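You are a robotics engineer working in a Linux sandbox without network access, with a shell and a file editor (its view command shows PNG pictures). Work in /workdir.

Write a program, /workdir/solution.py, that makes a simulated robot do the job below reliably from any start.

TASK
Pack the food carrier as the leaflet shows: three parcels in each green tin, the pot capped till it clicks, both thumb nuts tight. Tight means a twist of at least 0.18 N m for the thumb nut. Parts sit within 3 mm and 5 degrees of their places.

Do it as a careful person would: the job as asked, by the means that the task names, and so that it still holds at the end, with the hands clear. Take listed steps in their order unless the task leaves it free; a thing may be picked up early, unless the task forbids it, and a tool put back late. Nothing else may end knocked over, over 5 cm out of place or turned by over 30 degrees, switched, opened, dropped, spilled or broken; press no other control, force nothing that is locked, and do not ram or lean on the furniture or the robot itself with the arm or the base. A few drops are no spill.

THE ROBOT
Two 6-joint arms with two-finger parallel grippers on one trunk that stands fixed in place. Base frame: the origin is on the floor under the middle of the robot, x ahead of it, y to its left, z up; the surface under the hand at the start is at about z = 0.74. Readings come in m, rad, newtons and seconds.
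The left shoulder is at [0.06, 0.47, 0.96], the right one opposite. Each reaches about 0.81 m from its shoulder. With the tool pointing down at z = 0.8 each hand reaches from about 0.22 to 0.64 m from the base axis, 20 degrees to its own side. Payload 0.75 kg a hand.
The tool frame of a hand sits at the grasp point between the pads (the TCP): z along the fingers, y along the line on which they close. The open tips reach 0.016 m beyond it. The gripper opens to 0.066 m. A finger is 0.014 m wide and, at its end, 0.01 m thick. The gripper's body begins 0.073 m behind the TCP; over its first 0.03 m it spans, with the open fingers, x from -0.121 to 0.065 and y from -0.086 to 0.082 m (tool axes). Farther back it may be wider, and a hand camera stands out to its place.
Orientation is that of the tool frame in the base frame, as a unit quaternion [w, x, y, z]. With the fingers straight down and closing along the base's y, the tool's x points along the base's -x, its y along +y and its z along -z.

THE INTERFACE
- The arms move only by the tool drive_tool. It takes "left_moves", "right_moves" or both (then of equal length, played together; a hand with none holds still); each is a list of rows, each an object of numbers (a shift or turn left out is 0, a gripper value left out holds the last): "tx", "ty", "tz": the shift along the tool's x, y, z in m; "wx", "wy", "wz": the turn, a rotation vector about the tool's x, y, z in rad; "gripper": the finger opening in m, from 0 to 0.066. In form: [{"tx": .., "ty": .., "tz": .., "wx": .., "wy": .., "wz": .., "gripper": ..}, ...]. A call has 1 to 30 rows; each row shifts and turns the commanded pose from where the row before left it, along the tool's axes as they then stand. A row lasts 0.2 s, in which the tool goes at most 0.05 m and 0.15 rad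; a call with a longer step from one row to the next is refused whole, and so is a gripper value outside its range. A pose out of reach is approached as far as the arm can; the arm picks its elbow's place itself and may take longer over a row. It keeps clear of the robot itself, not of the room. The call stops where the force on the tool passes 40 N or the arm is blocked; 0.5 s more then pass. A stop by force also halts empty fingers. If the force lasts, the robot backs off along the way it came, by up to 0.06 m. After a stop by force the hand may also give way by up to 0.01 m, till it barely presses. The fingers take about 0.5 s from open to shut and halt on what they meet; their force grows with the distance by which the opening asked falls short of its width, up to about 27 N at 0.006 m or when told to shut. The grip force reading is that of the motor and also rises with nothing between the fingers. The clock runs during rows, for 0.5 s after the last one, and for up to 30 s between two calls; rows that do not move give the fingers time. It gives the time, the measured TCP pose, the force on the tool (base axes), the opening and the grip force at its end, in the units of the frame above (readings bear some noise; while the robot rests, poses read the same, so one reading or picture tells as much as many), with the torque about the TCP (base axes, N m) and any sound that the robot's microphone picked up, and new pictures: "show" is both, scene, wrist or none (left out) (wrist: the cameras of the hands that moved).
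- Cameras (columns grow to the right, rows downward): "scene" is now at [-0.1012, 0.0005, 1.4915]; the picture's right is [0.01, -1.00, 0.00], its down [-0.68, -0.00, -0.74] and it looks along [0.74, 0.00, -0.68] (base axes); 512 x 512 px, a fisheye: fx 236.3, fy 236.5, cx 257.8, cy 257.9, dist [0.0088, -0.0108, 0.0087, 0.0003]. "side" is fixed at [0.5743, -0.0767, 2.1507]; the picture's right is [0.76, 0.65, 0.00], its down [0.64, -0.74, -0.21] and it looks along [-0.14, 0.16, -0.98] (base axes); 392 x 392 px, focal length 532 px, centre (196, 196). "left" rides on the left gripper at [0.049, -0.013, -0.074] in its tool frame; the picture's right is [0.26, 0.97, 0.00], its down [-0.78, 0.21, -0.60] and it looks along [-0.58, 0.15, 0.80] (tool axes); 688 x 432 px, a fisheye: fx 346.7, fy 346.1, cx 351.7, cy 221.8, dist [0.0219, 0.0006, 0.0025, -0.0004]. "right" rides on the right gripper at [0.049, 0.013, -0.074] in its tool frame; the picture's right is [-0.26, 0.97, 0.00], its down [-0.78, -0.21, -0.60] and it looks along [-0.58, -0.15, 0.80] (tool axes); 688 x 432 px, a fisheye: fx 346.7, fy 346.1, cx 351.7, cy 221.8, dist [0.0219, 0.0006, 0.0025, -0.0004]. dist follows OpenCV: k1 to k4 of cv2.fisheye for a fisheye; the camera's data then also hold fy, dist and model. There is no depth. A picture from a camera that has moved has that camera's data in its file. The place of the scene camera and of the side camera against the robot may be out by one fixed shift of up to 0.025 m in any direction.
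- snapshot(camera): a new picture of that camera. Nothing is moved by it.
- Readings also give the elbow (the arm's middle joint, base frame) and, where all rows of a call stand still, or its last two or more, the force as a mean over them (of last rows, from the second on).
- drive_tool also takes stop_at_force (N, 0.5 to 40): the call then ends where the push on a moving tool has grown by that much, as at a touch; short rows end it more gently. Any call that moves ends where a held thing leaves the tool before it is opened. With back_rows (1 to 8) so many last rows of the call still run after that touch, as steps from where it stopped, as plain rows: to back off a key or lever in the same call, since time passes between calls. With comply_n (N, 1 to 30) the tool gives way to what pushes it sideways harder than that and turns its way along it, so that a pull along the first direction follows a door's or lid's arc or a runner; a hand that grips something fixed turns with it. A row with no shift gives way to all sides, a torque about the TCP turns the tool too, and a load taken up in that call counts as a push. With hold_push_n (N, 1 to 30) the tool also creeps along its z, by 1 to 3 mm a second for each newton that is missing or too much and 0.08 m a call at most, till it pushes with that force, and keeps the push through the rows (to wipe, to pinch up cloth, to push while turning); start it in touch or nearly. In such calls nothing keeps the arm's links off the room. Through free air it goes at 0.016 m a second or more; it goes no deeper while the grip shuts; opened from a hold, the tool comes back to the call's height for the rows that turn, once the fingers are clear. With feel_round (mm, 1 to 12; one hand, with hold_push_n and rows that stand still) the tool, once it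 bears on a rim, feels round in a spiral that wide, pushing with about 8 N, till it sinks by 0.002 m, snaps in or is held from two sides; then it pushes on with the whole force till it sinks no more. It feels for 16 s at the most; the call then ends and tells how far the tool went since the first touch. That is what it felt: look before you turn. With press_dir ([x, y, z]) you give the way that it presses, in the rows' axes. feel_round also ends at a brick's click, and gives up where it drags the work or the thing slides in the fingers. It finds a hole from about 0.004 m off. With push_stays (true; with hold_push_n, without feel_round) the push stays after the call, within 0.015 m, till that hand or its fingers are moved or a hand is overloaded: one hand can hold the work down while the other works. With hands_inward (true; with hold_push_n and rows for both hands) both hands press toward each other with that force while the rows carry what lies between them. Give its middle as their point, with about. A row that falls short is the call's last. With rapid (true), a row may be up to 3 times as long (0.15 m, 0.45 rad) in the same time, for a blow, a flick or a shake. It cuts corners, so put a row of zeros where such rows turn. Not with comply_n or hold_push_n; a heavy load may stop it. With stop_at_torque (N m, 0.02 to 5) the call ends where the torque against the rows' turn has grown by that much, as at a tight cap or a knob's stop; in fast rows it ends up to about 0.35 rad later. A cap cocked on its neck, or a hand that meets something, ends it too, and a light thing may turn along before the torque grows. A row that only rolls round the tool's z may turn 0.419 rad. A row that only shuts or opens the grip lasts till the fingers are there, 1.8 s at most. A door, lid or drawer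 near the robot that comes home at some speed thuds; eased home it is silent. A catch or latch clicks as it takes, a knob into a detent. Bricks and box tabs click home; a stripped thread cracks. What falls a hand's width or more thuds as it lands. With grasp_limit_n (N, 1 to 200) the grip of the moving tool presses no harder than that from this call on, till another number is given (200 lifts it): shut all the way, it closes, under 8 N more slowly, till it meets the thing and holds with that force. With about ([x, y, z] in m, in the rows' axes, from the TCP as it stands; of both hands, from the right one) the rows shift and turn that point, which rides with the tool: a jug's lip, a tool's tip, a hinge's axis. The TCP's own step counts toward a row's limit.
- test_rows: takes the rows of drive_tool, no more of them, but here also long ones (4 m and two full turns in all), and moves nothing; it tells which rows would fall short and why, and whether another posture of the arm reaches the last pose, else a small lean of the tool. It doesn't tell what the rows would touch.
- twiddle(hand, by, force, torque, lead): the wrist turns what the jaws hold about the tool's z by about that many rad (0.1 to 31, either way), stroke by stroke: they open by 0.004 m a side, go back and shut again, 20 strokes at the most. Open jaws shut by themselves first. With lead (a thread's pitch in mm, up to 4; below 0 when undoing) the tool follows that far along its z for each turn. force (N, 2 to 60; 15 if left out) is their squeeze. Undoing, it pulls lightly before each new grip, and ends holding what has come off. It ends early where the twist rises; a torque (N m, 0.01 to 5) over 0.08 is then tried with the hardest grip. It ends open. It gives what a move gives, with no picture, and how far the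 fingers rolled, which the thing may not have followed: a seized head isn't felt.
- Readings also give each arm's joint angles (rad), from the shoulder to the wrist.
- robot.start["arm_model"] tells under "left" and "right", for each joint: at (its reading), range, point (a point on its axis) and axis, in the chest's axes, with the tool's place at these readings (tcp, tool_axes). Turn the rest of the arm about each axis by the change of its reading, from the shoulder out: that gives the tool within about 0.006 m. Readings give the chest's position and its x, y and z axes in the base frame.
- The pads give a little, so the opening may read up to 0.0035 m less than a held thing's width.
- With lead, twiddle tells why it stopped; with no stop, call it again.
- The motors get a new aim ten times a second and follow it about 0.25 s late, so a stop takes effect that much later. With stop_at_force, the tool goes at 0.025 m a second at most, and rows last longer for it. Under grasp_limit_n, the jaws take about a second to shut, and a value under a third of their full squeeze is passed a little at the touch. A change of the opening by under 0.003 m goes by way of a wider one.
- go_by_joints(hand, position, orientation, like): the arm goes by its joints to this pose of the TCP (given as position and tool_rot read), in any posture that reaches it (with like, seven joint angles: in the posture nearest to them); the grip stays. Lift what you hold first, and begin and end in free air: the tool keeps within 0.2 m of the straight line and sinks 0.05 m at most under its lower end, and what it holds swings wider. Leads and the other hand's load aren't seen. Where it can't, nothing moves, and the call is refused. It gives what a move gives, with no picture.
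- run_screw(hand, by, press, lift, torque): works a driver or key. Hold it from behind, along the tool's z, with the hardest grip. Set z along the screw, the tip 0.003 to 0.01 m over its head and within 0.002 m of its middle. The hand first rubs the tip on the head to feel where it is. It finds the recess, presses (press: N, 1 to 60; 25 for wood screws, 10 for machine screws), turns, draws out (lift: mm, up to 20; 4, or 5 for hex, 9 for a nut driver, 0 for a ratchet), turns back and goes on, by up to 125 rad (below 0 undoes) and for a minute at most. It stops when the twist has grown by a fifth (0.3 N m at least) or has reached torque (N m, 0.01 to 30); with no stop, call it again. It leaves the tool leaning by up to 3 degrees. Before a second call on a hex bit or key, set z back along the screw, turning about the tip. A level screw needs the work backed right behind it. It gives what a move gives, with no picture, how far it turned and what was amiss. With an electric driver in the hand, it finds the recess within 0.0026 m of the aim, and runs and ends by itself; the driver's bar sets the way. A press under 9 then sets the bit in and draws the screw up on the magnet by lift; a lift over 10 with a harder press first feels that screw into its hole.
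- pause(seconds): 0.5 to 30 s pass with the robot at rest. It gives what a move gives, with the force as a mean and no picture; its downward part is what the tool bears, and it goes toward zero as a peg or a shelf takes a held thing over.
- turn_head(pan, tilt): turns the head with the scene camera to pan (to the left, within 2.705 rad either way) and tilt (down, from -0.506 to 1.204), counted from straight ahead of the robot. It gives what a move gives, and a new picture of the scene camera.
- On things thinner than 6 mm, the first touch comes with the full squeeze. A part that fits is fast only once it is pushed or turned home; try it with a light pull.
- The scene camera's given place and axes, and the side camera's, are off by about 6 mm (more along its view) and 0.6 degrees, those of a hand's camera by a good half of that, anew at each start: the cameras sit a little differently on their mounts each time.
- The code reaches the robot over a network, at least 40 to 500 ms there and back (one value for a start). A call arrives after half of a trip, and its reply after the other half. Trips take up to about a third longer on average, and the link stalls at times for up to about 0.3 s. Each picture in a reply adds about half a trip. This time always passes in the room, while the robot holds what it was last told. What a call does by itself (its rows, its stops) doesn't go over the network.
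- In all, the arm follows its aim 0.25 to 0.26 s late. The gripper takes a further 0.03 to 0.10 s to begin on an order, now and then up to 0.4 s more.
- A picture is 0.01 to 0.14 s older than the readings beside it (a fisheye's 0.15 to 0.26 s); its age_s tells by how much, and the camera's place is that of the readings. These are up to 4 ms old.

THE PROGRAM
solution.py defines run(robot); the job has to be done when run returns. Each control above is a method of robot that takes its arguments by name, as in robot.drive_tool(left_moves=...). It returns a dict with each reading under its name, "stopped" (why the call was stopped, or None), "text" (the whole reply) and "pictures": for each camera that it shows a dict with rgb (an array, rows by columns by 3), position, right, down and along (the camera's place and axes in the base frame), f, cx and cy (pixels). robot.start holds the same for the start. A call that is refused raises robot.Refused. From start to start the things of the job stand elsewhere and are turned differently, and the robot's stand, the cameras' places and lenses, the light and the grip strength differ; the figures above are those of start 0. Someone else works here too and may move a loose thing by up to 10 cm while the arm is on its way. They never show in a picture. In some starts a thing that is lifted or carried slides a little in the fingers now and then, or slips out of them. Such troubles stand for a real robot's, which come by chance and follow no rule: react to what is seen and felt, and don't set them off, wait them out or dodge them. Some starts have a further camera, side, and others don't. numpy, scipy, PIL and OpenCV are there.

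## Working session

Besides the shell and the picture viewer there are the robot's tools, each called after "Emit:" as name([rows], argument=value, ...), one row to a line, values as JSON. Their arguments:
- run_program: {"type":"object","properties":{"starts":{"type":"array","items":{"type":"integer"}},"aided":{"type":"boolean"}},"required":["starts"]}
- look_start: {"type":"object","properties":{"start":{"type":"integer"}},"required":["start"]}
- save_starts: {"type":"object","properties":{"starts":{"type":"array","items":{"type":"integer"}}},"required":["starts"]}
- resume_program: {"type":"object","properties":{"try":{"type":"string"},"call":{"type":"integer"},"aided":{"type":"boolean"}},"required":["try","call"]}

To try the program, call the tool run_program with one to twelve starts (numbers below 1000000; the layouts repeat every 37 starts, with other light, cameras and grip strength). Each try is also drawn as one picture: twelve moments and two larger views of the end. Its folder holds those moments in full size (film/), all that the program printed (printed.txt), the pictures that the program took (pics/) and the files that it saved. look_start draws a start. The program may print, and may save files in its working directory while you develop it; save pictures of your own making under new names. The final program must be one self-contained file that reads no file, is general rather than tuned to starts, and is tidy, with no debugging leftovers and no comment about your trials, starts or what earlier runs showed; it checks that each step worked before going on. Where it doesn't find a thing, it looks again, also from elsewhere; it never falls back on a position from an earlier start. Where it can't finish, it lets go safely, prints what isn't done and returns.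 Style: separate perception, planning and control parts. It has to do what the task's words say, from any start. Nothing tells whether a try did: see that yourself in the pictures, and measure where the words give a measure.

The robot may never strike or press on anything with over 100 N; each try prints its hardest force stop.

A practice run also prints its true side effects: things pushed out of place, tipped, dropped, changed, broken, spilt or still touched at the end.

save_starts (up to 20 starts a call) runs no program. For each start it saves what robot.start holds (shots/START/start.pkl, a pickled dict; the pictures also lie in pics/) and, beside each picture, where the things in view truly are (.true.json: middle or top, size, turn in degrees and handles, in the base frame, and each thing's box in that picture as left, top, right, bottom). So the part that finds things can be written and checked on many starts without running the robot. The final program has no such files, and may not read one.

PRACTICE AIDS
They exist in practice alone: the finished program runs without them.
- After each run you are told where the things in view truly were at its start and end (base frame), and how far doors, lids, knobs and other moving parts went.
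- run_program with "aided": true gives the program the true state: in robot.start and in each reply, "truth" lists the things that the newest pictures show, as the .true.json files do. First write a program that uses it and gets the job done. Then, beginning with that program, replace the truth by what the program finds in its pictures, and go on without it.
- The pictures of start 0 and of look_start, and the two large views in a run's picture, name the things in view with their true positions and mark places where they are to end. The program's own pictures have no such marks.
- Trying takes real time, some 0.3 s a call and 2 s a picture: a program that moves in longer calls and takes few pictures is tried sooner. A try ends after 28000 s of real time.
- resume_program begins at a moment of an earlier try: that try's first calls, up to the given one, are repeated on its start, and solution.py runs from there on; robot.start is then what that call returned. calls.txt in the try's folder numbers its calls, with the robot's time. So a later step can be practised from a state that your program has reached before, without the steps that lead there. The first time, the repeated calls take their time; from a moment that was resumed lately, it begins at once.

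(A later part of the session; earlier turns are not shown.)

Emit:
run_program(starts=[0,4,13,19], aided=true)

```text
start 0: the program ran to its end; ended at 263 s after 155 calls; force stops 0; side effects: none; picture: runs/014_start0/film.png
truly, at the start (base frame, m): carrier frame middle [0.296, 0.281, 0.809], turned -85.0 degrees; ribbed tin middle [0.272, 0.543, 0.759], turned -92.0 degrees; steamed leaf parcel middle [0.254, 0.042, 0.753], turned -117.0 degrees; steamed leaf parcel middle [0.344, 0.043, 0.753], turned 21.0 degrees; steamed leaf parcel middle [0.514, -0.208, 0.749], turned 55.0 degrees; ribbed tin middle [0.51, 0.54, 0.759], turned -168.0 degrees; steamed leaf parcel middle [0.433, -0.254, 0.749], turned -77.0 degrees; steamed leaf parcel middle [0.262, -0.232, 0.749], turned -134.0 degrees; steamed leaf parcel middle [0.523, -0.105, 0.749], turned 131.0 degrees; sauce tin middle [0.464, 0.313, 0.759], turned -90.0 degrees; chilli paste pot middle [0.617, -0.115, 0.753], turned -65.0 degrees; carrier lid middle [0.486, 0.075, 0.762], turned -90.0 degrees; pot cap middle [0.315, -0.14, 0.745], turned -17.0 degrees; thumb nut middle [0.412, -0.138, 0.748], turned 94.0 degrees; thumb nut middle [0.442, -0.092, 0.748], turned -108.0 degrees; parcel tray middle [0.293, 0.043, 0.745], turned -95.0 degrees
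truly, at the end (base frame, m): carrier frame middle [0.296, 0.281, 0.809], turned -85.0 degrees; ribbed tin middle [0.296, 0.281, 0.766], turned -85.0 degrees; steamed leaf parcel middle [0.254, 0.042, 0.753], turned -117.0 degrees; steamed leaf parcel middle [0.344, 0.043, 0.753], turned 21.0 degrees; steamed leaf parcel middle [0.514, -0.208, 0.749], turned 55.0 degrees; ribbed tin middle [0.297, 0.281, 0.804], turned 95.0 degrees; steamed leaf parcel middle [0.433, -0.254, 0.749], turned -77.0 degrees; steamed leaf parcel middle [0.262, -0.232, 0.749], turned -134.0 degrees; steamed leaf parcel middle [0.523, -0.105, 0.749], turned 131.0 degrees; sauce tin middle [0.464, 0.313, 0.759], turned -90.0 degrees; chilli paste pot middle [0.617, -0.115, 0.753], turned -65.0 degrees; carrier lid middle [0.486, 0.075, 0.762], turned -90.0 degrees; pot cap middle [0.315, -0.14, 0.745], turned -17.0 degrees; thumb nut middle [0.412, -0.138, 0.748], turned 94.0 degrees; thumb nut middle [0.442, -0.092, 0.748], turned -108.0 degrees; press cradle middle [0.3, -0.39, 0.748], turned -90.0 degrees
155 [' 87 == checkpoint step 5 t  cpu 30.00'] <run_path>.Trouble: the carrier is not where it was

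start 4: the program ran to its end; ended at 289 s after 188 calls; force stops 0; side effects: none; picture: runs/014_start4/film.png
truly, at the start (base frame, m): carrier frame middle [0.396, 0.203, 0.809], turned -98.0 degrees; ribbed tin middle [0.358, 0.432, 0.759], turned -94.0 degrees; steamed leaf parcel middle [0.346, -0.09, 0.753], turned 94.0 degrees; steamed leaf parcel middle [0.399, -0.023, 0.753], turned -94.0 degrees; steamed leaf parcel middle [0.459, -0.023, 0.753], turned -88.0 degrees; ribbed tin middle [0.551, 0.465, 0.759], turned -6.0 degrees; steamed leaf parcel middle [0.536, -0.182, 0.749], turned -102.0 degrees; steamed leaf parcel middle [0.457, -0.238, 0.749], turned -79.0 degrees; steamed leaf parcel middle [0.348, -0.354, 0.749], turned 71.0 degrees; sauce tin middle [0.564, 0.195, 0.759], turned -90.0 degrees; chilli paste pot middle [0.328, -0.216, 0.753], turned -95.0 degrees; carrier lid middle [0.586, -0.025, 0.762], turned -90.0 degrees; pot cap middle [0.664, -0.28, 0.745], turned 171.0 degrees; thumb nut middle [0.607, -0.208, 0.748], turned -89.0 degrees; thumb nut middle [0.447, -0.338, 0.748], turned 70.0 degrees; parcel tray middle [0.399, -0.07, 0.745], turned -90.0 degrees
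truly, at the end (base frame, m): carrier frame middle [0.394, 0.202, 0.809], turned -96.0 degrees; ribbed tin middle [0.394, 0.203, 0.766], turned 85.0 degrees; steamed leaf parcel middle [0.346, -0.09, 0.753], turned 94.0 degrees; steamed leaf parcel middle [0.399, -0.023, 0.753], turned -94.0 degrees; steamed leaf parcel middle [0.459, -0.023, 0.753], turned -88.0 degrees; ribbed tin middle [0.551, 0.465, 0.759], turned -6.0 degrees; steamed leaf parcel middle [0.536, -0.182, 0.749], turned -102.0 degrees; steamed leaf parcel middle [0.457, -0.238, 0.749], turned -79.0 degrees; steamed leaf parcel middle [0.348, -0.354, 0.749], turned 71.0 degrees; sauce tin middle [0.564, 0.195, 0.759], turned -90.0 degrees; chilli paste pot middle [0.328, -0.216, 0.753], turned -95.0 degrees; carrier lid middle [0.586, -0.025, 0.762], turned -90.0 degrees; pot cap middle [0.664, -0.28, 0.745], turned 171.0 degrees; thumb nut middle [0.607, -0.208, 0.748], turned -89.0 degrees; thumb nut middle [0.447, -0.338, 0.748], turned 70.0 degrees; press cradle middle [0.4, -0.49, 0.748], turned -90.0 degrees
188 [' 57 == checkpoint step 1 t  cpu 23.50'] <run_path>.Trouble: the carrier is not where it was

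start 13: the program ran to its end; ended at 265 s after 165 calls; force stops 0; side effects: none; picture: runs/014_start13/film.png
truly, at the start (base frame, m): carrier frame middle [0.323, 0.262, 0.809], turned -83.0 degrees; ribbed tin middle [0.327, 0.547, 0.759], turned -93.0 degrees; steamed leaf parcel middle [0.349, 0.08, 0.753], turned 46.0 degrees; steamed leaf parcel middle [0.331, -0.153, 0.749], turned -110.0 degrees; steamed leaf parcel middle [0.641, -0.19, 0.749], turned -62.0 degrees; ribbed tin middle [0.562, 0.557, 0.759], turned 164.0 degrees; steamed leaf parcel middle [0.285, -0.012, 0.753], turned -94.0 degrees; steamed leaf parcel middle [0.345, -0.013, 0.753], turned -87.0 degrees; steamed leaf parcel middle [0.404, -0.015, 0.753], turned -93.0 degrees; sauce tin middle [0.504, 0.303, 0.759], turned -93.0 degrees; chilli paste pot middle [0.31, -0.257, 0.753], turned 36.0 degrees; carrier lid middle [0.536, 0.075, 0.762], turned -90.0 degrees; pot cap middle [0.505, -0.165, 0.745], turned -9.0 degrees; thumb nut middle [0.535, -0.063, 0.748], turned 129.0 degrees; thumb nut middle [0.436, -0.105, 0.748], turned -70.0 degrees; parcel tray middle [0.346, 0.034, 0.745], turned -91.0 degrees
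truly, at the end (base frame, m): carrier frame middle [0.323, 0.262, 0.809], turned -83.0 degrees; ribbed tin middle [0.323, 0.261, 0.766], turned -83.0 degrees; steamed leaf parcel middle [0.349, 0.08, 0.753], turned 46.0 degrees; steamed leaf parcel middle [0.331, -0.153, 0.749], turned -110.0 degrees; steamed leaf parcel middle [0.641, -0.19, 0.749], turned -62.0 degrees; ribbed tin middle [0.324, 0.262, 0.804], turned 97.0 degrees; steamed leaf parcel middle [0.285, -0.012, 0.753], turned -94.0 degrees; steamed leaf parcel middle [0.345, -0.013, 0.753], turned -87.0 degrees; steamed leaf parcel middle [0.404, -0.015, 0.753], turned -93.0 degrees; sauce tin middle [0.504, 0.303, 0.759], turned -93.0 degrees; chilli paste pot middle [0.31, -0.257, 0.753], turned 36.0 degrees; carrier lid middle [0.536, 0.075, 0.762], turned -90.0 degrees; pot cap middle [0.505, -0.165, 0.745], turned -9.0 degrees; thumb nut middle [0.535, -0.063, 0.748], turned 129.0 degrees; thumb nut middle [0.436, -0.105, 0.748], turned -70.0 degrees; press cradle middle [0.35, -0.39, 0.748], turned -90.0 degrees
165 [' 97 == checkpoint step 5 t  cpu 29.44'] <run_path>.Trouble: the carrier is not where it was

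start 19: the program ran to its end; ended at 293 s after 159 calls; force stops 0; side effects: none; picture: runs/014_start19/film.png
truly, at the start (base frame, m): carrier frame middle [0.258, 0.231, 0.809], turned -90.0 degrees; ribbed tin middle [0.279, 0.512, 0.759], turned -90.0 degrees; steamed leaf parcel middle [0.23, 0.04, 0.753], turned -92.0 degrees; steamed leaf parcel middle [0.29, 0.035, 0.753], turned -99.0 degrees; steamed leaf parcel middle [0.569, -0.181, 0.749], turned 152.0 degrees; ribbed tin middle [0.511, 0.507, 0.759], turned 49.0 degrees; steamed leaf parcel middle [0.222, -0.054, 0.753], turned -98.0 degrees; steamed leaf parcel middle [0.341, -0.066, 0.753], turned 95.0 degrees; steamed leaf parcel middle [0.462, -0.193, 0.749], turned 75.0 degrees; sauce tin middle [0.436, 0.238, 0.759], turned -85.0 degrees; chilli paste pot middle [0.229, -0.26, 0.753], turned -151.0 degrees; carrier lid middle [0.477, 0.025, 0.762], turned -95.0 degrees; pot cap middle [0.291, -0.175, 0.745], turned -15.0 degrees; thumb nut middle [0.486, -0.274, 0.748], turned -143.0 degrees; thumb nut middle [0.37, -0.183, 0.748], turned 114.0 degrees; parcel tray middle [0.286, -0.012, 0.745], turned -95.0 degrees
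truly, at the end (base frame, m): carrier frame middle [0.258, 0.231, 0.809], turned -90.0 degrees; ribbed tin middle [0.258, 0.231, 0.766], turned 90.0 degrees; steamed leaf parcel middle [0.23, 0.04, 0.753], turned -92.0 degrees; steamed leaf parcel middle [0.29, 0.035, 0.753], turned -99.0 degrees; steamed leaf parcel middle [0.569, -0.181, 0.749], turned 152.0 degrees; ribbed tin middle [0.258, 0.231, 0.804], turned -90.0 degrees; steamed leaf parcel middle [0.222, -0.054, 0.753], turned -98.0 degrees; steamed leaf parcel middle [0.341, -0.066, 0.753], turned 95.0 degrees; steamed leaf parcel middle [0.462, -0.193, 0.749], turned 75.0 degrees; sauce tin middle [0.436, 0.238, 0.759], turned -85.0 degrees; chilli paste pot middle [0.229, -0.26, 0.753], turned -151.0 degrees; carrier lid middle [0.477, 0.025, 0.762], turned -95.0 degrees; pot cap middle [0.291, -0.175, 0.745], turned -15.0 degrees; thumb nut middle [0.486, -0.274, 0.748], turned -143.0 degrees; thumb nut middle [0.37, -0.183, 0.748], turned 114.0 degrees; press leg middle [0.454, -0.425, 0.79], turned -90.0 degrees
159 [' 86 == checkpoint step 5 t  cpu 27.88'] <run_path>.Trouble: the carrier is not where it was
```

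```bash
cd /workdir; ls; ls src dev runs | head -120; wc -l src/*.py
```

```text
bx.sh
dev
mk.py
mont.py
pics
pv.py
rs.py
runs
shots
solution.py
src
start0
stats.py
v
dev:
a3.py
arm0.py
arm1.py
ba.py
base.py
box.py
data.py
dims.py
e1.py
e2.py
e3.py
e4.py
env.py
errs.pkl
fing.py
fing2.py
finger.npy
finger2.npy
fitkin.py
hooks.py
kin.py
lay.py
log.py
model0.py
ref_009_start0.pkl
ref_009_start10.pkl
ref_009_start13.pkl
ref_009_start16.pkl
ref_009_start17.pkl
ref_009_start19.pkl
ref_009_start2.pkl
ref_009_start4.pkl
ref_009_start5.pkl
ref_009_start7.pkl
ref_009_start9.pkl
resurvey.py
sfm.py
shape.py
sv_009_start0.pkl
sv_009_start10.pkl
sv_009_start13.pkl
sv_009_start16.pkl
sv_009_start17.pkl
sv_009_start19.pkl
sv_009_start2.pkl
sv_009_start4.pkl
sv_009_start5.pkl
sv_009_start7.pkl
sv_009_start9.pkl
t1.py
t10.py
t11.py
t12.py
t13.py
t14.py
t15.py
t16.py
t2.py
t3.py
t4.py
t5.py
t6.py
t7.py
t8.py
t9.py
util.py
x1.py
x2.py
x3.py
x4.py
x5.py

runs:
003_start0
004_start4
005_start0
006_start0
007_start0
007_start1
007_start2
008_start0
009_start0
009_start1
009_start10
009_start13
009_start16
009_start17
009_start19
009_start2
009_start4
009_start5
009_start7
009_start9
010_start0
010_start2
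010_start4
011_start0
011_start4
012_start0
012_start13
012_start4
012_start7
013_start0
013_start13
013_start19
013_start7
014_start0
014_start13
014_start19
014_start4

src:
a_head.py
b_dims.py
c_pictures.py
d_outlines.py
e_fit.py
f_detect.py
g_chart.py
  107 src/a_head.py
   54 src/b_dims.py
  139 src/c_pictures.py
  143 src/d_outlines.py
  182 src/e_fit.py
  135 src/f_detect.py
  110 src/g_chart.py
   74 src/g_ground.py
  109 src/g_track.py
   77 src/k_chain.py
  161 src/l_plan.py
  192 src/l_room.py
  118 src/m_arm.py
  214 src/n_handle.py
  202 src/n_job.py
 2017 total
```

```bash
cd /workdir; cat src/n_job.py; cat dev/x5.py
```

```text
# ======================================================================================
# The job
# ======================================================================================

@dataclass
class Seat:
    """The place of a part on another one."""
    kind: Kind
    base: Thing
    place: np.ndarray

    def poses(self, lift=0.0):
        return np.array([raised(self.base.pose @ self.place @ upright(0, 0, 0, yaw), lift) for yaw in HANDLING[self.kind].turns])

    def misfit(self, thing):
        """The step from the seat to where the thing is."""
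        steps = [difference(thing.pose, seated) for seated in self.poses()]
        step = min(steps, key=lambda step: abs(step[5]))
        return step if len(steps) == 2 else step * (1, 1, 1, 1, 1, 0)

    def has(self, thing, shift, angle):
        step = self.misfit(thing)
        return np.linalg.norm(step[:3]) < shift and np.linalg.norm(step[3:]) < angle


class Job:
    TRIES = 6

    def __init__(self, robot):
        self.scene = Scene()
        self.hands = Hands(robot, self.scene)
        self.part, self.done = None, 0

    def next_part(self, kind):
        known = [thing for thing in self.scene.loose if thing.kind is kind]
        middle = self.scene.frame.position if self.scene.carrier else np.array([0.35, 0.25, TABLE_Z])
        self.part = min(known, key=lambda thing: flat_distance(thing.position, middle)) if known else self.hands.search(kind, middle)
        return self.part

    def bring(self, thing, seat, lift, height, opening, steepest=np.pi):
        """Fetches a part and holds it this high over its seat. Returns the place that it will be put in."""
        room = Room(self.scene.ground, self.scene.tiers if thing.kind not in ROUND_PARTS else [self.scene.frame], seat.base.position)
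        goal = self.hands.fetch(thing, self.hands.planner.placings(thing.kind, seat.poses(lift), room, opening, steepest))
        self.hands.travel(raised(goal @ self.hands.grip, height))
        return inverse(seat.base.pose) @ goal

    def aim(self, seat, place, height, tolerance):
        """Looks at the held part and at the carrier below it, and lines them up at this height."""
        hands, scene = self.hands, self.scene
        picture = hands.measure_held()
        refit(picture, scene.carrier, spread_of(1.0, 0.1, 0.01, 0.01), shown=scene.tiers[-1:] + scene.tiers[:-1][:1], least=0.08, reaches=(6, 3, 3))
        note_thing('base', seat.base)  #dev
        above = raised(seat.base.pose @ place @ hands.grip, height)
        hands.lower(above)
        hands.settle(above, tolerance)

    def review(self, thing, seat, spread):
        """Looks where a part has ended."""
        thing.pose = min(seat.poses(), key=lambda seated: abs(difference(thing.pose, seated)[5]))
        picture = self.hands.inspect()
        if not refit(picture, [thing], spread):
            raise Trouble(f'the {thing.kind.name} is not in its place')
        note_thing('packed', thing, md(seat.misfit(thing)))  #dev

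    def take_frame(self):
        self.scene.pack(self.next_part(FRAME))
        self.hands.inspect()

    def stack(self, kind):
        hands, frame, z = self.hands, self.scene.frame, self.scene.next_tier_height
        thing, seat = self.next_part(kind), Seat(kind, frame, pose(UP * z))
        if not seat.has(thing, 3 * MM, 4 * DEG):
            touch = S.rod_z - z - (0 if kind is LID else S.ear_z - 6 * MM)
            place = self.bring(thing, seat, 0, touch + (20 if kind is LID else 32) * MM, 20 * MM)
            self.aim(seat, place, touch + 12 * MM, 2 * MM)
            for attempt in range(4):
                self.aim(seat, place, touch + 10 * MM, 0.9 * MM)
                tool, before = frame.pose @ place @ hands.grip, hands.grip
                hands.move(raised(tool, touch + 2 * MM), pace=0.2)
                shares = np.linspace(0, 1, 25)[1:]
                radii = attempt * 1 * MM * np.minimum(1, 4 * np.minimum(shares, 1 - shares))
                hands.arm.follow([shifted(tool, heading(4 * np.pi * share) * radius + UP * (touch + 2 * MM - 9 * MM * share)) for share, radius in zip(shares, radii)], pace=0.05)
                hands.check()
                hands.measure_held()
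                moved = difference(inverse(hands.grip), inverse(before))
                ears = apply(thing.pose, [(side * S.rod_x, 0, 0) for side in (-1, 1)])[:, 2] - (frame.position[2] + z + touch)
                note('threaded', attempt, md(moved), ears * 1e3)  #dev
                if ears.max() < -3.5 * MM and np.linalg.norm(moved[3:5]) < 2 * DEG:
                    break
                hands.move(raised(tool, touch + 14 * MM), pace=0.3)
            else:
                raise Trouble('no thread')
            hands.lower(raised(frame.pose @ place @ hands.grip, 1 * MM))
            hands.let_go(16 * MM)
            self.review(thing, seat, spread_of(2, 1, 0.5, 2))
        self.scene.pack(thing)

    def lay_parcel(self, lane):
        hands, tin = self.hands, self.scene.tiers[-1]
        thing, seat = self.next_part(PARCEL), Seat(PARCEL, tin, pose((0, lane * LANE_PITCH, TIN_FLOOR_Z)))
        if not seat.has(thing, 10 * MM, 15 * DEG):
            drop = 12.5 * MM if lane else 6 * MM if len(self.scene.tiers) == 2 else 3 * MM
            place = self.bring(thing, seat, drop, 45 * MM - drop, 32 * MM)
            self.aim(seat, place, 12 * MM, 2 * MM)
            self.aim(seat, place, 8 * MM, 1 * MM)
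            hands.lower(tin.pose @ place @ hands.grip, 0.2)
            hands.let_go(4 * MM)
            self.review(thing, seat, spread_of(3, 0.3, 0.3, 4))
        self.scene.pack(thing)

    def seat_pot(self):
        hands, tin = self.hands, self.scene.tiers[-1]
        thing, seat = self.next_part(POT), Seat(POT, tin, pose(UP * TIN_FLOOR_Z))
        if not seat.has(thing, 2.5 * MM, 4 * DEG):
            place = self.bring(thing, seat, 0.5 * MM, 45 * MM, 57 * MM, 21 * DEG)
            self.aim(seat, place, 18 * MM, 2 * MM)
            self.aim(seat, place, 14 * MM, 0.9 * MM)
            hands.arm.move(tin.pose @ place @ hands.grip, pace=0.2)
            hands.measure_held()
            hands.let_go(10 * MM)
            self.review(thing, seat, spread_of(3, 2, 1, 1))
        self.scene.pack(thing)

    def cap_pot(self):
        hands, pot = self.hands, self.scene.carrier[-1]
        thing, seat = self.next_part(CAP), Seat(CAP, pot, pose(UP * 18 * MM))
        place = self.bring(thing, seat, 0, 40 * MM, 64 * MM, 21 * DEG)
        self.aim(seat, place, 20 * MM, 2 * MM)
        self.aim(seat, place, 16 * MM, 0.9 * MM)
        checkpoint('cap over', self)  #dev
        for height in (9, 6, 4, 2, 0, -2, -4, -7):
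            hands.move(raised(pot.pose @ place @ hands.grip, height * MM), pace=0.15)
            note(height, hands.arm.text[-150:] if 'click' in hands.arm.text else '')  #dev
            if 'click' in hands.arm.text:
                break
        hands.measure_held()
        hands.let_go(10 * MM)
        self.review(thing, seat, spread_of(3, 3, 3, 1))
        self.scene.pack(thing)

    def screw(self, side):
        hands, frame = self.hands, self.scene.frame
        arm = hands.arms['left']
        thing, seat = self.next_part(NUT), Seat(NUT, frame, pose((side * S.rod_x, 0, S.rod_z)))
        place = self.bring(thing, seat, 0, 36 * MM, 36 * MM, 1 * DEG)
        self.aim(seat, place, 33 * MM, 2 * MM)
        self.aim(seat, place, 6 * MM, 0.7 * MM)
        checkpoint('nut over', self)  #dev
        for height in (2, 0, -2, -4, -6):
            hands.move(raised(frame.pose @ place @ hands.grip, height * MM), pace=0.15)
        hands.measure_held()
        checkpoint('nut on', self)  #dev
        for _ in range(5):
            arm._read(arm.robot.twiddle(hand='left', by=6.28, force=15, torque=0.25, lead=1.0))
            note_move(arm)
            note(arm.text[:400])
            arm.look()
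            note_thing('nut', thing, truth_of(NUT, thing.position)['foot_top_z'], truth_of(NUT, thing.position)['yaw'])
            if arm.stopped:
                break
        arm.hold_still()
        hands.let_go()
        self.hands.inspect()
        self.scene.pack(thing)

    def steps(self):
        parcels = [functools.partial(self.lay_parcel, lane) for lane in (0, -1, 1)]
        tin = functools.partial(self.stack, GREEN_TIN)
        return [self.take_frame, tin, *parcels, tin, *parcels, lambda: self.stack(SAUCE_TIN), self.seat_pot, self.cap_pot, lambda: self.stack(LID),
                lambda: self.screw(-1), lambda: self.screw(1)]

    def recover(self):
        """Frees the hand and finds the part in work anew."""
        self.hands.come_free()
        if self.part in self.scene.loose:
            self.scene.loose.remove(self.part)
            self.hands.search(self.part.kind, self.part.position)
        if self.scene.carrier and flat_distance(self.part.position, self.scene.frame.position) < 0.12:
            self.hands.inspect()

    def work(self, skip=()):
        for step in self.steps()[self.done:]:
            checkpoint(f'step {self.done}', self)  #dev
            for attempt in range(self.TRIES * (self.done not in skip)):
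                try:
                    if attempt:
                        self.recover()
                    step()
                    break
                except Trouble as trouble:
                    note('TROUBLE', trouble)  #dev
                    if attempt == 3:
                        raise
            self.done += 1


def run(robot):
    job = Job(robot)
    job.hands.survey()
    job.work()

def body(robot):
    job=Job(robot); job.hands.survey(); h=job.hands
    lf=job.scene.ground.leaflet
    h.use('left')
    for y in (0.1,-0.03):
        try: h.look_at(apply(lf,(0.1,y,0.18)),0.22,0.0,25*DEG)
        except Trouble as e: note(e)
    job.work(skip=(2,3,4,6,7,8))
```

```bash
cd /workdir; cat src/n_handle.py; cat src/g_track.py
```

```text
# ======================================================================================
# Control: looking, picking up and putting down
# ======================================================================================

# Poses of the tool for the survey and for waiting: x, y, z, and yaw and pitch in degrees.
SURVEY_VIEWS = {
    'left': [(0.32, 0.15, 1.02, 0, -10), (0.42, 0.05, 0.97, 80, 0), (0.48, 0.30, 0.97, 90, 0), (0.34, 0.45, 1.02, 0, -15),
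             (0.46, 0.62, 0.97, -80, 0), (0.46, 0.36, 1.0, -150, 0), (0.32, 0.40, 0.96, -80, 0)],
    'right': [(0.33, -0.30, 1.02, 0, -15), (0.48, -0.25, 0.97, 10, 0), (0.48, -0.25, 0.97, 90, 0), (0.32, -0.22, 0.97, 90, 0),
              (0.32, -0.03, 0.97, 75, 10), (0.32, -0.03, 1.02, 0, -10), (0.44, -0.10, 0.98, -70, 0)],
}
WAITING = {'left': (0.33, 0.5, 1.03, 0, 0), 'right': (0.3, -0.35, 1.03, 0, 0)}


def tool_at(x, y, z, yaw, pitch):
    return tool_down((x, y, z), yaw * DEG, pitch * DEG)


class Hands:
    """Both arms, of which one works while the other waits, and the thing that it holds."""

    BUMP = 14

    def __init__(self, robot, scene):
        self.arms = {name: Arm(robot, name) for name in ('left', 'right')}
        self.planner = Planner({name: arm.camera for name, arm in self.arms.items()})
        self.scene, self.arm = scene, self.arms['right']
        self.held, self.grip = None, None

    def room(self, without=None, focus=None):
        return Room(self.scene.ground, [thing for thing in self.scene.things if thing is not without], focus)

    def free_spots(self, thing):
        """Where there is room to set a thing down."""
        radius = max(thing.kind.half_size) + 22 * MM * (thing.kind in ROUND_PARTS)
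        spots = self.scene.ground.free_spots(self.scene.things, radius + 8 * MM)
        return spots[self.room(thing).gaps(spots[:, None] + UP * 12 * MM + circle(radius, 0, 24)[0]) > 16 * MM]

    def use(self, name):
        if self.arm.name != name:
            self.travel(tool_at(*WAITING[self.arm.name]))
            self.arm = self.arms[name]

    def check(self):
        if self.held:
            self.held.pose = self.arm.pose @ inverse(self.grip)
        if self.arm.stopped:
            raise Trouble(f'the {self.arm.name} arm {self.arm.stopped}')

    def move(self, goal, **options):
        self.arm.move(goal, **options)
        self.check()

    def lower(self, goal, pace=0.3):
        """Goes down to a pose, and gives up if something is in the way."""
        self.move(goal, pace=pace, stop_at_force=self.BUMP)

    def settle(self, goal, tolerance, hop=8 * MM):
        """Brings the tool onto a pose that it is near. Each try comes from above, so that the joints lag alike."""
        for _ in range(5):
            self.arm.rebase()
            error = difference(self.arm.pose, goal)
            if np.hypot(*error[:2]) + 0.05 * np.linalg.norm(error[3:]) < tolerance:
                break
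            self.arm.move(raised(goal, hop), goal)
            self.check()
        self.arm.rebase()

    def travel(self, goal, opening=None):
        """Goes to a pose by a way that is clear of all that is known."""
        arm = self.arm
        body = hand_points(arm.name, round(max(arm.opening, opening or 0), 3))
        if self.held:
            body = np.vstack([body, apply(inverse(self.grip), foot_points(self.held.kind))])
        legs = route(self.planner.reaches[arm.name], self.room(self.held), body, arm.aimed, goal)
        if not arm.reaches(*legs):
            raise Trouble(f'the {arm.name} arm cannot go there')
        arm.follow(*legs, opening=opening)
        self.check()
        arm.rebase()

    def look_from(self, view):
        if view is None:
            raise Trouble('there is no place to look from')
        self.travel(view, WIDEST_OPENING)
        return self.arm.look()

    def look_at(self, point, distance, yaw, aside=18 * DEG):
        return self.look_from(self.planner.view(self.arm.name, self.room(), point, distance, yaw, aside))

    def survey(self):
        survey = Survey([arm.camera for arm in self.arms.values()])
        for name, views in SURVEY_VIEWS.items():
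            self.use(name)
            for view in views:
                survey.add(self.look_from(tool_at(*view)))
                for arm in self.arms.values():
                    arm.rebase()
        self.scene.chart(survey)

    def search(self, kind, near):
        """Finds a thing: first round the point where it was last known, then all over the table."""
        names = sorted(self.arms, key=lambda name: flat_distance(self.arms[name].chain.shoulder, near) - 0.15 * (name == self.arm.name))
        spot, outward = np.r_[near[:2], self.scene.level(kind, near)], self.planner.reaches[names[0]].outward(near)
        views = [(names[0], self.planner.view(names[0], self.room(), spot, 0.3, outward + swing * DEG)) for swing in (0, 80, -80)]
        views += [(name, tool_at(*view)) for name in names for view in SURVEY_VIEWS[name]]
        for name, view in views:
            if view is not None:
                self.use(name)
                thing = self.scene.discover(self.look_from(view), kind, near)
                if thing:
                    note_thing('found', thing)  #dev
                    return thing
        raise Missing(f'no {kind.name} can be found')

    def inspect(self):
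        """A picture of the carrier from above, by which its pose is brought up to date."""
        self.use('left')
        for swing, distance in ((0, 0.15), (0, 0.24), (60 * DEG, 0.24)):
            frame = self.scene.frame
            outward = self.planner.reaches['left'].outward(frame.position)
            yaw = outward + wrapped(yaw_of(frame.pose) + np.pi / 2 + swing - outward, np.pi)
            picture = self.look_at(frame.position + UP * S.rod_z, distance, yaw, 17 * DEG)
            if self.scene.follow_carrier(picture):
                note_thing('frame', frame)  #dev
                return picture
        raise Trouble('the carrier is not where it was')

    def pick_up(self, thing, grip):
        arm, way, large = self.arm, HANDLING[thing.kind], thing.kind in ROUND_PARTS
        tool, above = thing.pose @ grip, thing.kind.height - way.tips + 10 * MM
        if large:
            picture = self.look_at(thing.position + UP * thing.kind.level, 0.25, np.arctan2(-tool[0, 1], tool[1, 1]), 20 * DEG)
        else:
            picture = self.look_from(raised(tool, 60 * MM))
        if not refit(picture, [thing], spread_of(5, 0.3, 0.1, 5)):
            raise Trouble(f'the {thing.kind.name} is not where it was')
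        note_thing('seen', thing)  #dev
        if large:
            self.travel(raised(thing.pose @ grip, above), way.opening)
        else:
            self.move(raised(thing.pose @ grip, above), opening=way.opening)
        if not refit(arm.look(), [thing], spread_of(2, 0.3, 0.1, 0.3 if large else 2), least=0.15):
            raise Trouble(f'the {thing.kind.name} is not where it was')
        note_thing('near', thing)  #dev
        self.settle(raised(thing.pose @ grip, above), 2 * MM)
        self.lower(thing.pose @ grip)
        arm.grip(0.0, grasp_limit_n=way.force)
        if not way.widths[0] < arm.opening < way.widths[1]:
            raise Trouble(f'the fingers missed the {thing.kind.name}')
        self.held, self.grip = thing, inverse(thing.pose) @ arm.pose
        self.move(raised(thing.pose @ grip, 35 * MM), pace=0.5)
        self.measure_held()

    def measure_held(self):
        """Finds how the thing sits in the fingers. Returns the picture, with what it hides marked."""
        arm, thing = self.arm, self.held
        picture, thing.pose = arm.look(), arm.pose @ inverse(self.grip)
        pad = apply(arm.pose, (PAD_X, 0, FINGERTIP_Z - 4 * MM))
        if not any(refit(picture, [thing], spread_of(1.0, 2, 4, 4) * slack, pad, reaches=(8, 5, 3, 3), least=0.12, rough=rough)
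                   for slack, rough in ((1, (24, 12, 6)), (3, (60, 40, 24, 12, 6)))):
            raise Trouble(f'the {thing.kind.name} has shifted in the fingers')
        self.grip = inverse(thing.pose) @ arm.pose
        note_thing('held', thing)  #dev
        outline = foot_points(thing.kind)
        picture.hide(apply(thing.pose, np.vstack([outline, outline + UP * thing.kind.level])))
        return picture

    def let_go(self, play=12 * MM):
        self.check()
        self.arm.grip(min(self.arm.opening + play, WIDEST_OPENING))
        self.held = None
        self.arm.rebase()
        self.move(raised(self.arm.pose, 45 * MM), pace=0.5)

    def set_down(self, rest):
        thing = self.held
        self.travel(raised(rest @ self.grip, 20 * MM))
        self.measure_held()
        self.arm.move(rest @ self.grip, pace=0.3, stop_at_force=self.BUMP)
        self.arm.hold_still()
        self.let_go()
        thing.pose = upright(*thing.position[:2], rest[2, 3], yaw_of(thing.pose))

    def fetch(self, thing, placings):
        """Gets a thing into the left hand, by way of the right one if need be. Returns the goal that suits the grip."""
        for _ in range(4):
            transfers = self.planner.transfers(thing, placings, self.room(thing, thing.position), self.free_spots(thing))
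            if not transfers:
                break
            transfer = transfers[0]
            note('plan', thing.kind.name, transfer.arm, 'relay' if transfer.is_relay else 'direct', transfer.cost, 'tilt', tilt_of(transfer.grip) / DEG, 'grip', transfer.grip[:3, 3] * 1e3, 'goal', transfer.goal[:3, 3] * 1e3)  #dev
            self.use(transfer.arm)
            self.pick_up(thing, transfer.grip)
            if not transfer.is_relay:
                return transfer.goal
            self.set_down(transfer.goal)
        raise Trouble(f'the {thing.kind.name} could not be brought within reach')

    def come_free(self):
        """Ends with an empty hand in free air, whatever went wrong. A thing that is still held is set down."""
        arm, thing = self.arm, self.held
        arm.hold_still()
        if thing and arm.opening > HANDLING[thing.kind].widths[0]:
            rest = self.planner.resting_place(arm.name, thing, self.grip, self.room(thing), self.free_spots(thing))
            self.move(raised(arm.pose, 10 * MM), pace=0.3)
            self.set_down(rest)
        else:
            self.held = None
            if arm.opening > 1 * MM and arm.squeeze > 5:
                arm.grip(min(arm.opening + 6 * MM, WIDEST_OPENING))
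            self.move(self.planner.reaches[arm.name].drawn_in(raised(arm.pose, 50 * MM)[None])[0], pace=0.5)


# ======================================================================================
# Perception: following the parts
# ======================================================================================

NEEDED = {FRAME: 1, GREEN_TIN: 2, SAUCE_TIN: 1, LID: 1, PARCEL: 6, POT: 1, CAP: 1, NUT: 2}


def spread_of(shift, lift, tilt, yaw):
    """How far a thing may be from where it is expected: shifts in mm, turns in degrees."""
    return np.array([shift * MM, shift * MM, lift * MM, tilt * DEG, tilt * DEG, yaw * DEG])


def refit(picture, things, spread, pivot=None, shown=None, reaches=(12, 6, 3, 3), least=0.4, rough=()):
    """Fits things that move as one to a picture of the shown ones. If the first of those doesn't fit, nothing changes."""
    shown = shown or things
    group = Group(things, shown[0].position if pivot is None else pivot, spread)
    if rough:
        fit([Sighting(picture, shown[0], ('rim', 'rim outside'), group)], [group], rough)
    sightings = [Sighting(picture, thing, ('tip',) if thing.kind is FRAME and k else None, group) for k, thing in enumerate(shown)]
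    fit(sightings, [group], reaches)
    of_all, of_visible = sightings[0].support(within=max(2.5, picture.size_of(1.2 * MM, shown[0].position)))
    note_fit(*sightings)  #dev
    note('  fit', shown[0].kind.name, md(group.error()), 'support', of_all, of_visible)  #dev
    if of_all > least and of_visible > 0.5:
        return True
    group.move(difference(group.expected, group.pose))
    return False


class Scene:
    """What is known of the table: the ground, the loose parts, and the carrier, which is the frame with all that is packed."""

    def __init__(self):
        self.ground, self.loose, self.carrier = None, [], []

    @property
    def things(self):
        return self.loose + self.carrier

    @property
    def frame(self):
        return self.carrier[0]

    @property
    def tiers(self):
        return [thing for thing in self.carrier if thing.kind in ROUND_PARTS]

    @property
    def next_tier_height(self):
        return FIRST_TIER_Z + TIER_HEIGHT * (len(self.tiers) - 1)

    def chart(self, survey):
        things = survey.settle()
        self.ground = Ground(survey.pictures)
        note('found', [(t.kind.name, t.votes) for t in things])  #dev
        for kind, count in NEEDED.items():
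            self.loose += [thing for thing in things if thing.kind is kind and not self.ground.behind_leaflet(thing.position)][:count]
        for thing in self.loose:
            if thing.kind not in ROUND_PARTS:
                thing.pose = at_height(thing.pose, self.ground.level(thing.position))

    def pack(self, thing):
        self.loose.remove(thing)
        self.carrier.append(thing)

    def level(self, kind, point):
        """The height at which a thing of this kind would lie at this spot."""
        if kind in ROUND_PARTS:
            on_rods = self.carrier and flat_distance(point, self.frame.position) < 20 * MM
            return TABLE_Z + (self.next_tier_height if on_rods else 0)
        floors = [thing.position[2] + (S.lid_top_z if thing.kind is LID else TIN_FLOOR_Z) for thing in self.things
                  if thing.kind in ROUND_PARTS and flat_distance(point, thing.position) < S.bead_r]
        return max([self.ground.level(point), *floors])

    def discover(self, picture, kind, near):
        """Adds the unknown thing of this kind that the picture shows nearest to a point, and returns it or None."""
        found = []
        for foot in {TABLE_Z, self.level(kind, near)}:
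            for sighting in detect(picture, [kind], ROUGHLY_ON_TABLE, foot):
                spot = picture.on_plane(sighting.middle, sighting.thing.position[2] + kind.level)
                level = self.level(kind, spot)
                spot = picture.on_plane(sighting.middle, level + kind.level)
                thing = Thing(kind, upright(*spot[:2], level, yaw_of(sighting.thing.pose)))
                known = any(other.kind is kind and np.linalg.norm(other.position - thing.position) < 15 * MM for other in self.things)
                if not known and not self.ground.behind_leaflet(spot):
                    found.append(thing)
        for thing in sorted(found, key=lambda thing: flat_distance(thing.position, near)):
            if kind.yaw_marks:
                find_yaw(thing, [picture])
            if refit(picture, [thing], spread_of(3, 0.5, 0.2, 5), reaches=(6, 3, 3)):
                self.loose.append(thing)
                return thing
        return None

    def follow_carrier(self, picture):
        """Whether the picture shows the carrier from above. Its pose is brought up to date."""
        top = self.tiers[-1]
        shown = self.tiers[-1:] + self.tiers[:-1][:1]
        if refit(picture, self.carrier, spread_of(3, 0.1, 0.02, 2), shown=shown):
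            return True
        for sighting in detect(picture, [top.kind], foot=top.position[2]):
            if flat_distance(sighting.thing.position, top.position) < 0.12:
                find_yaw(sighting.thing, [picture])
                turned = wrapped(yaw_of(sighting.thing.pose) - yaw_of(top.pose), np.pi)
                Group(self.carrier, top.position, None).move(np.r_[(sighting.thing.position - top.position)[:2], 0, 0, 0, turned])
                return refit(picture, self.carrier, spread_of(3, 0.1, 0.02, 2), shown=shown)
        return False
```

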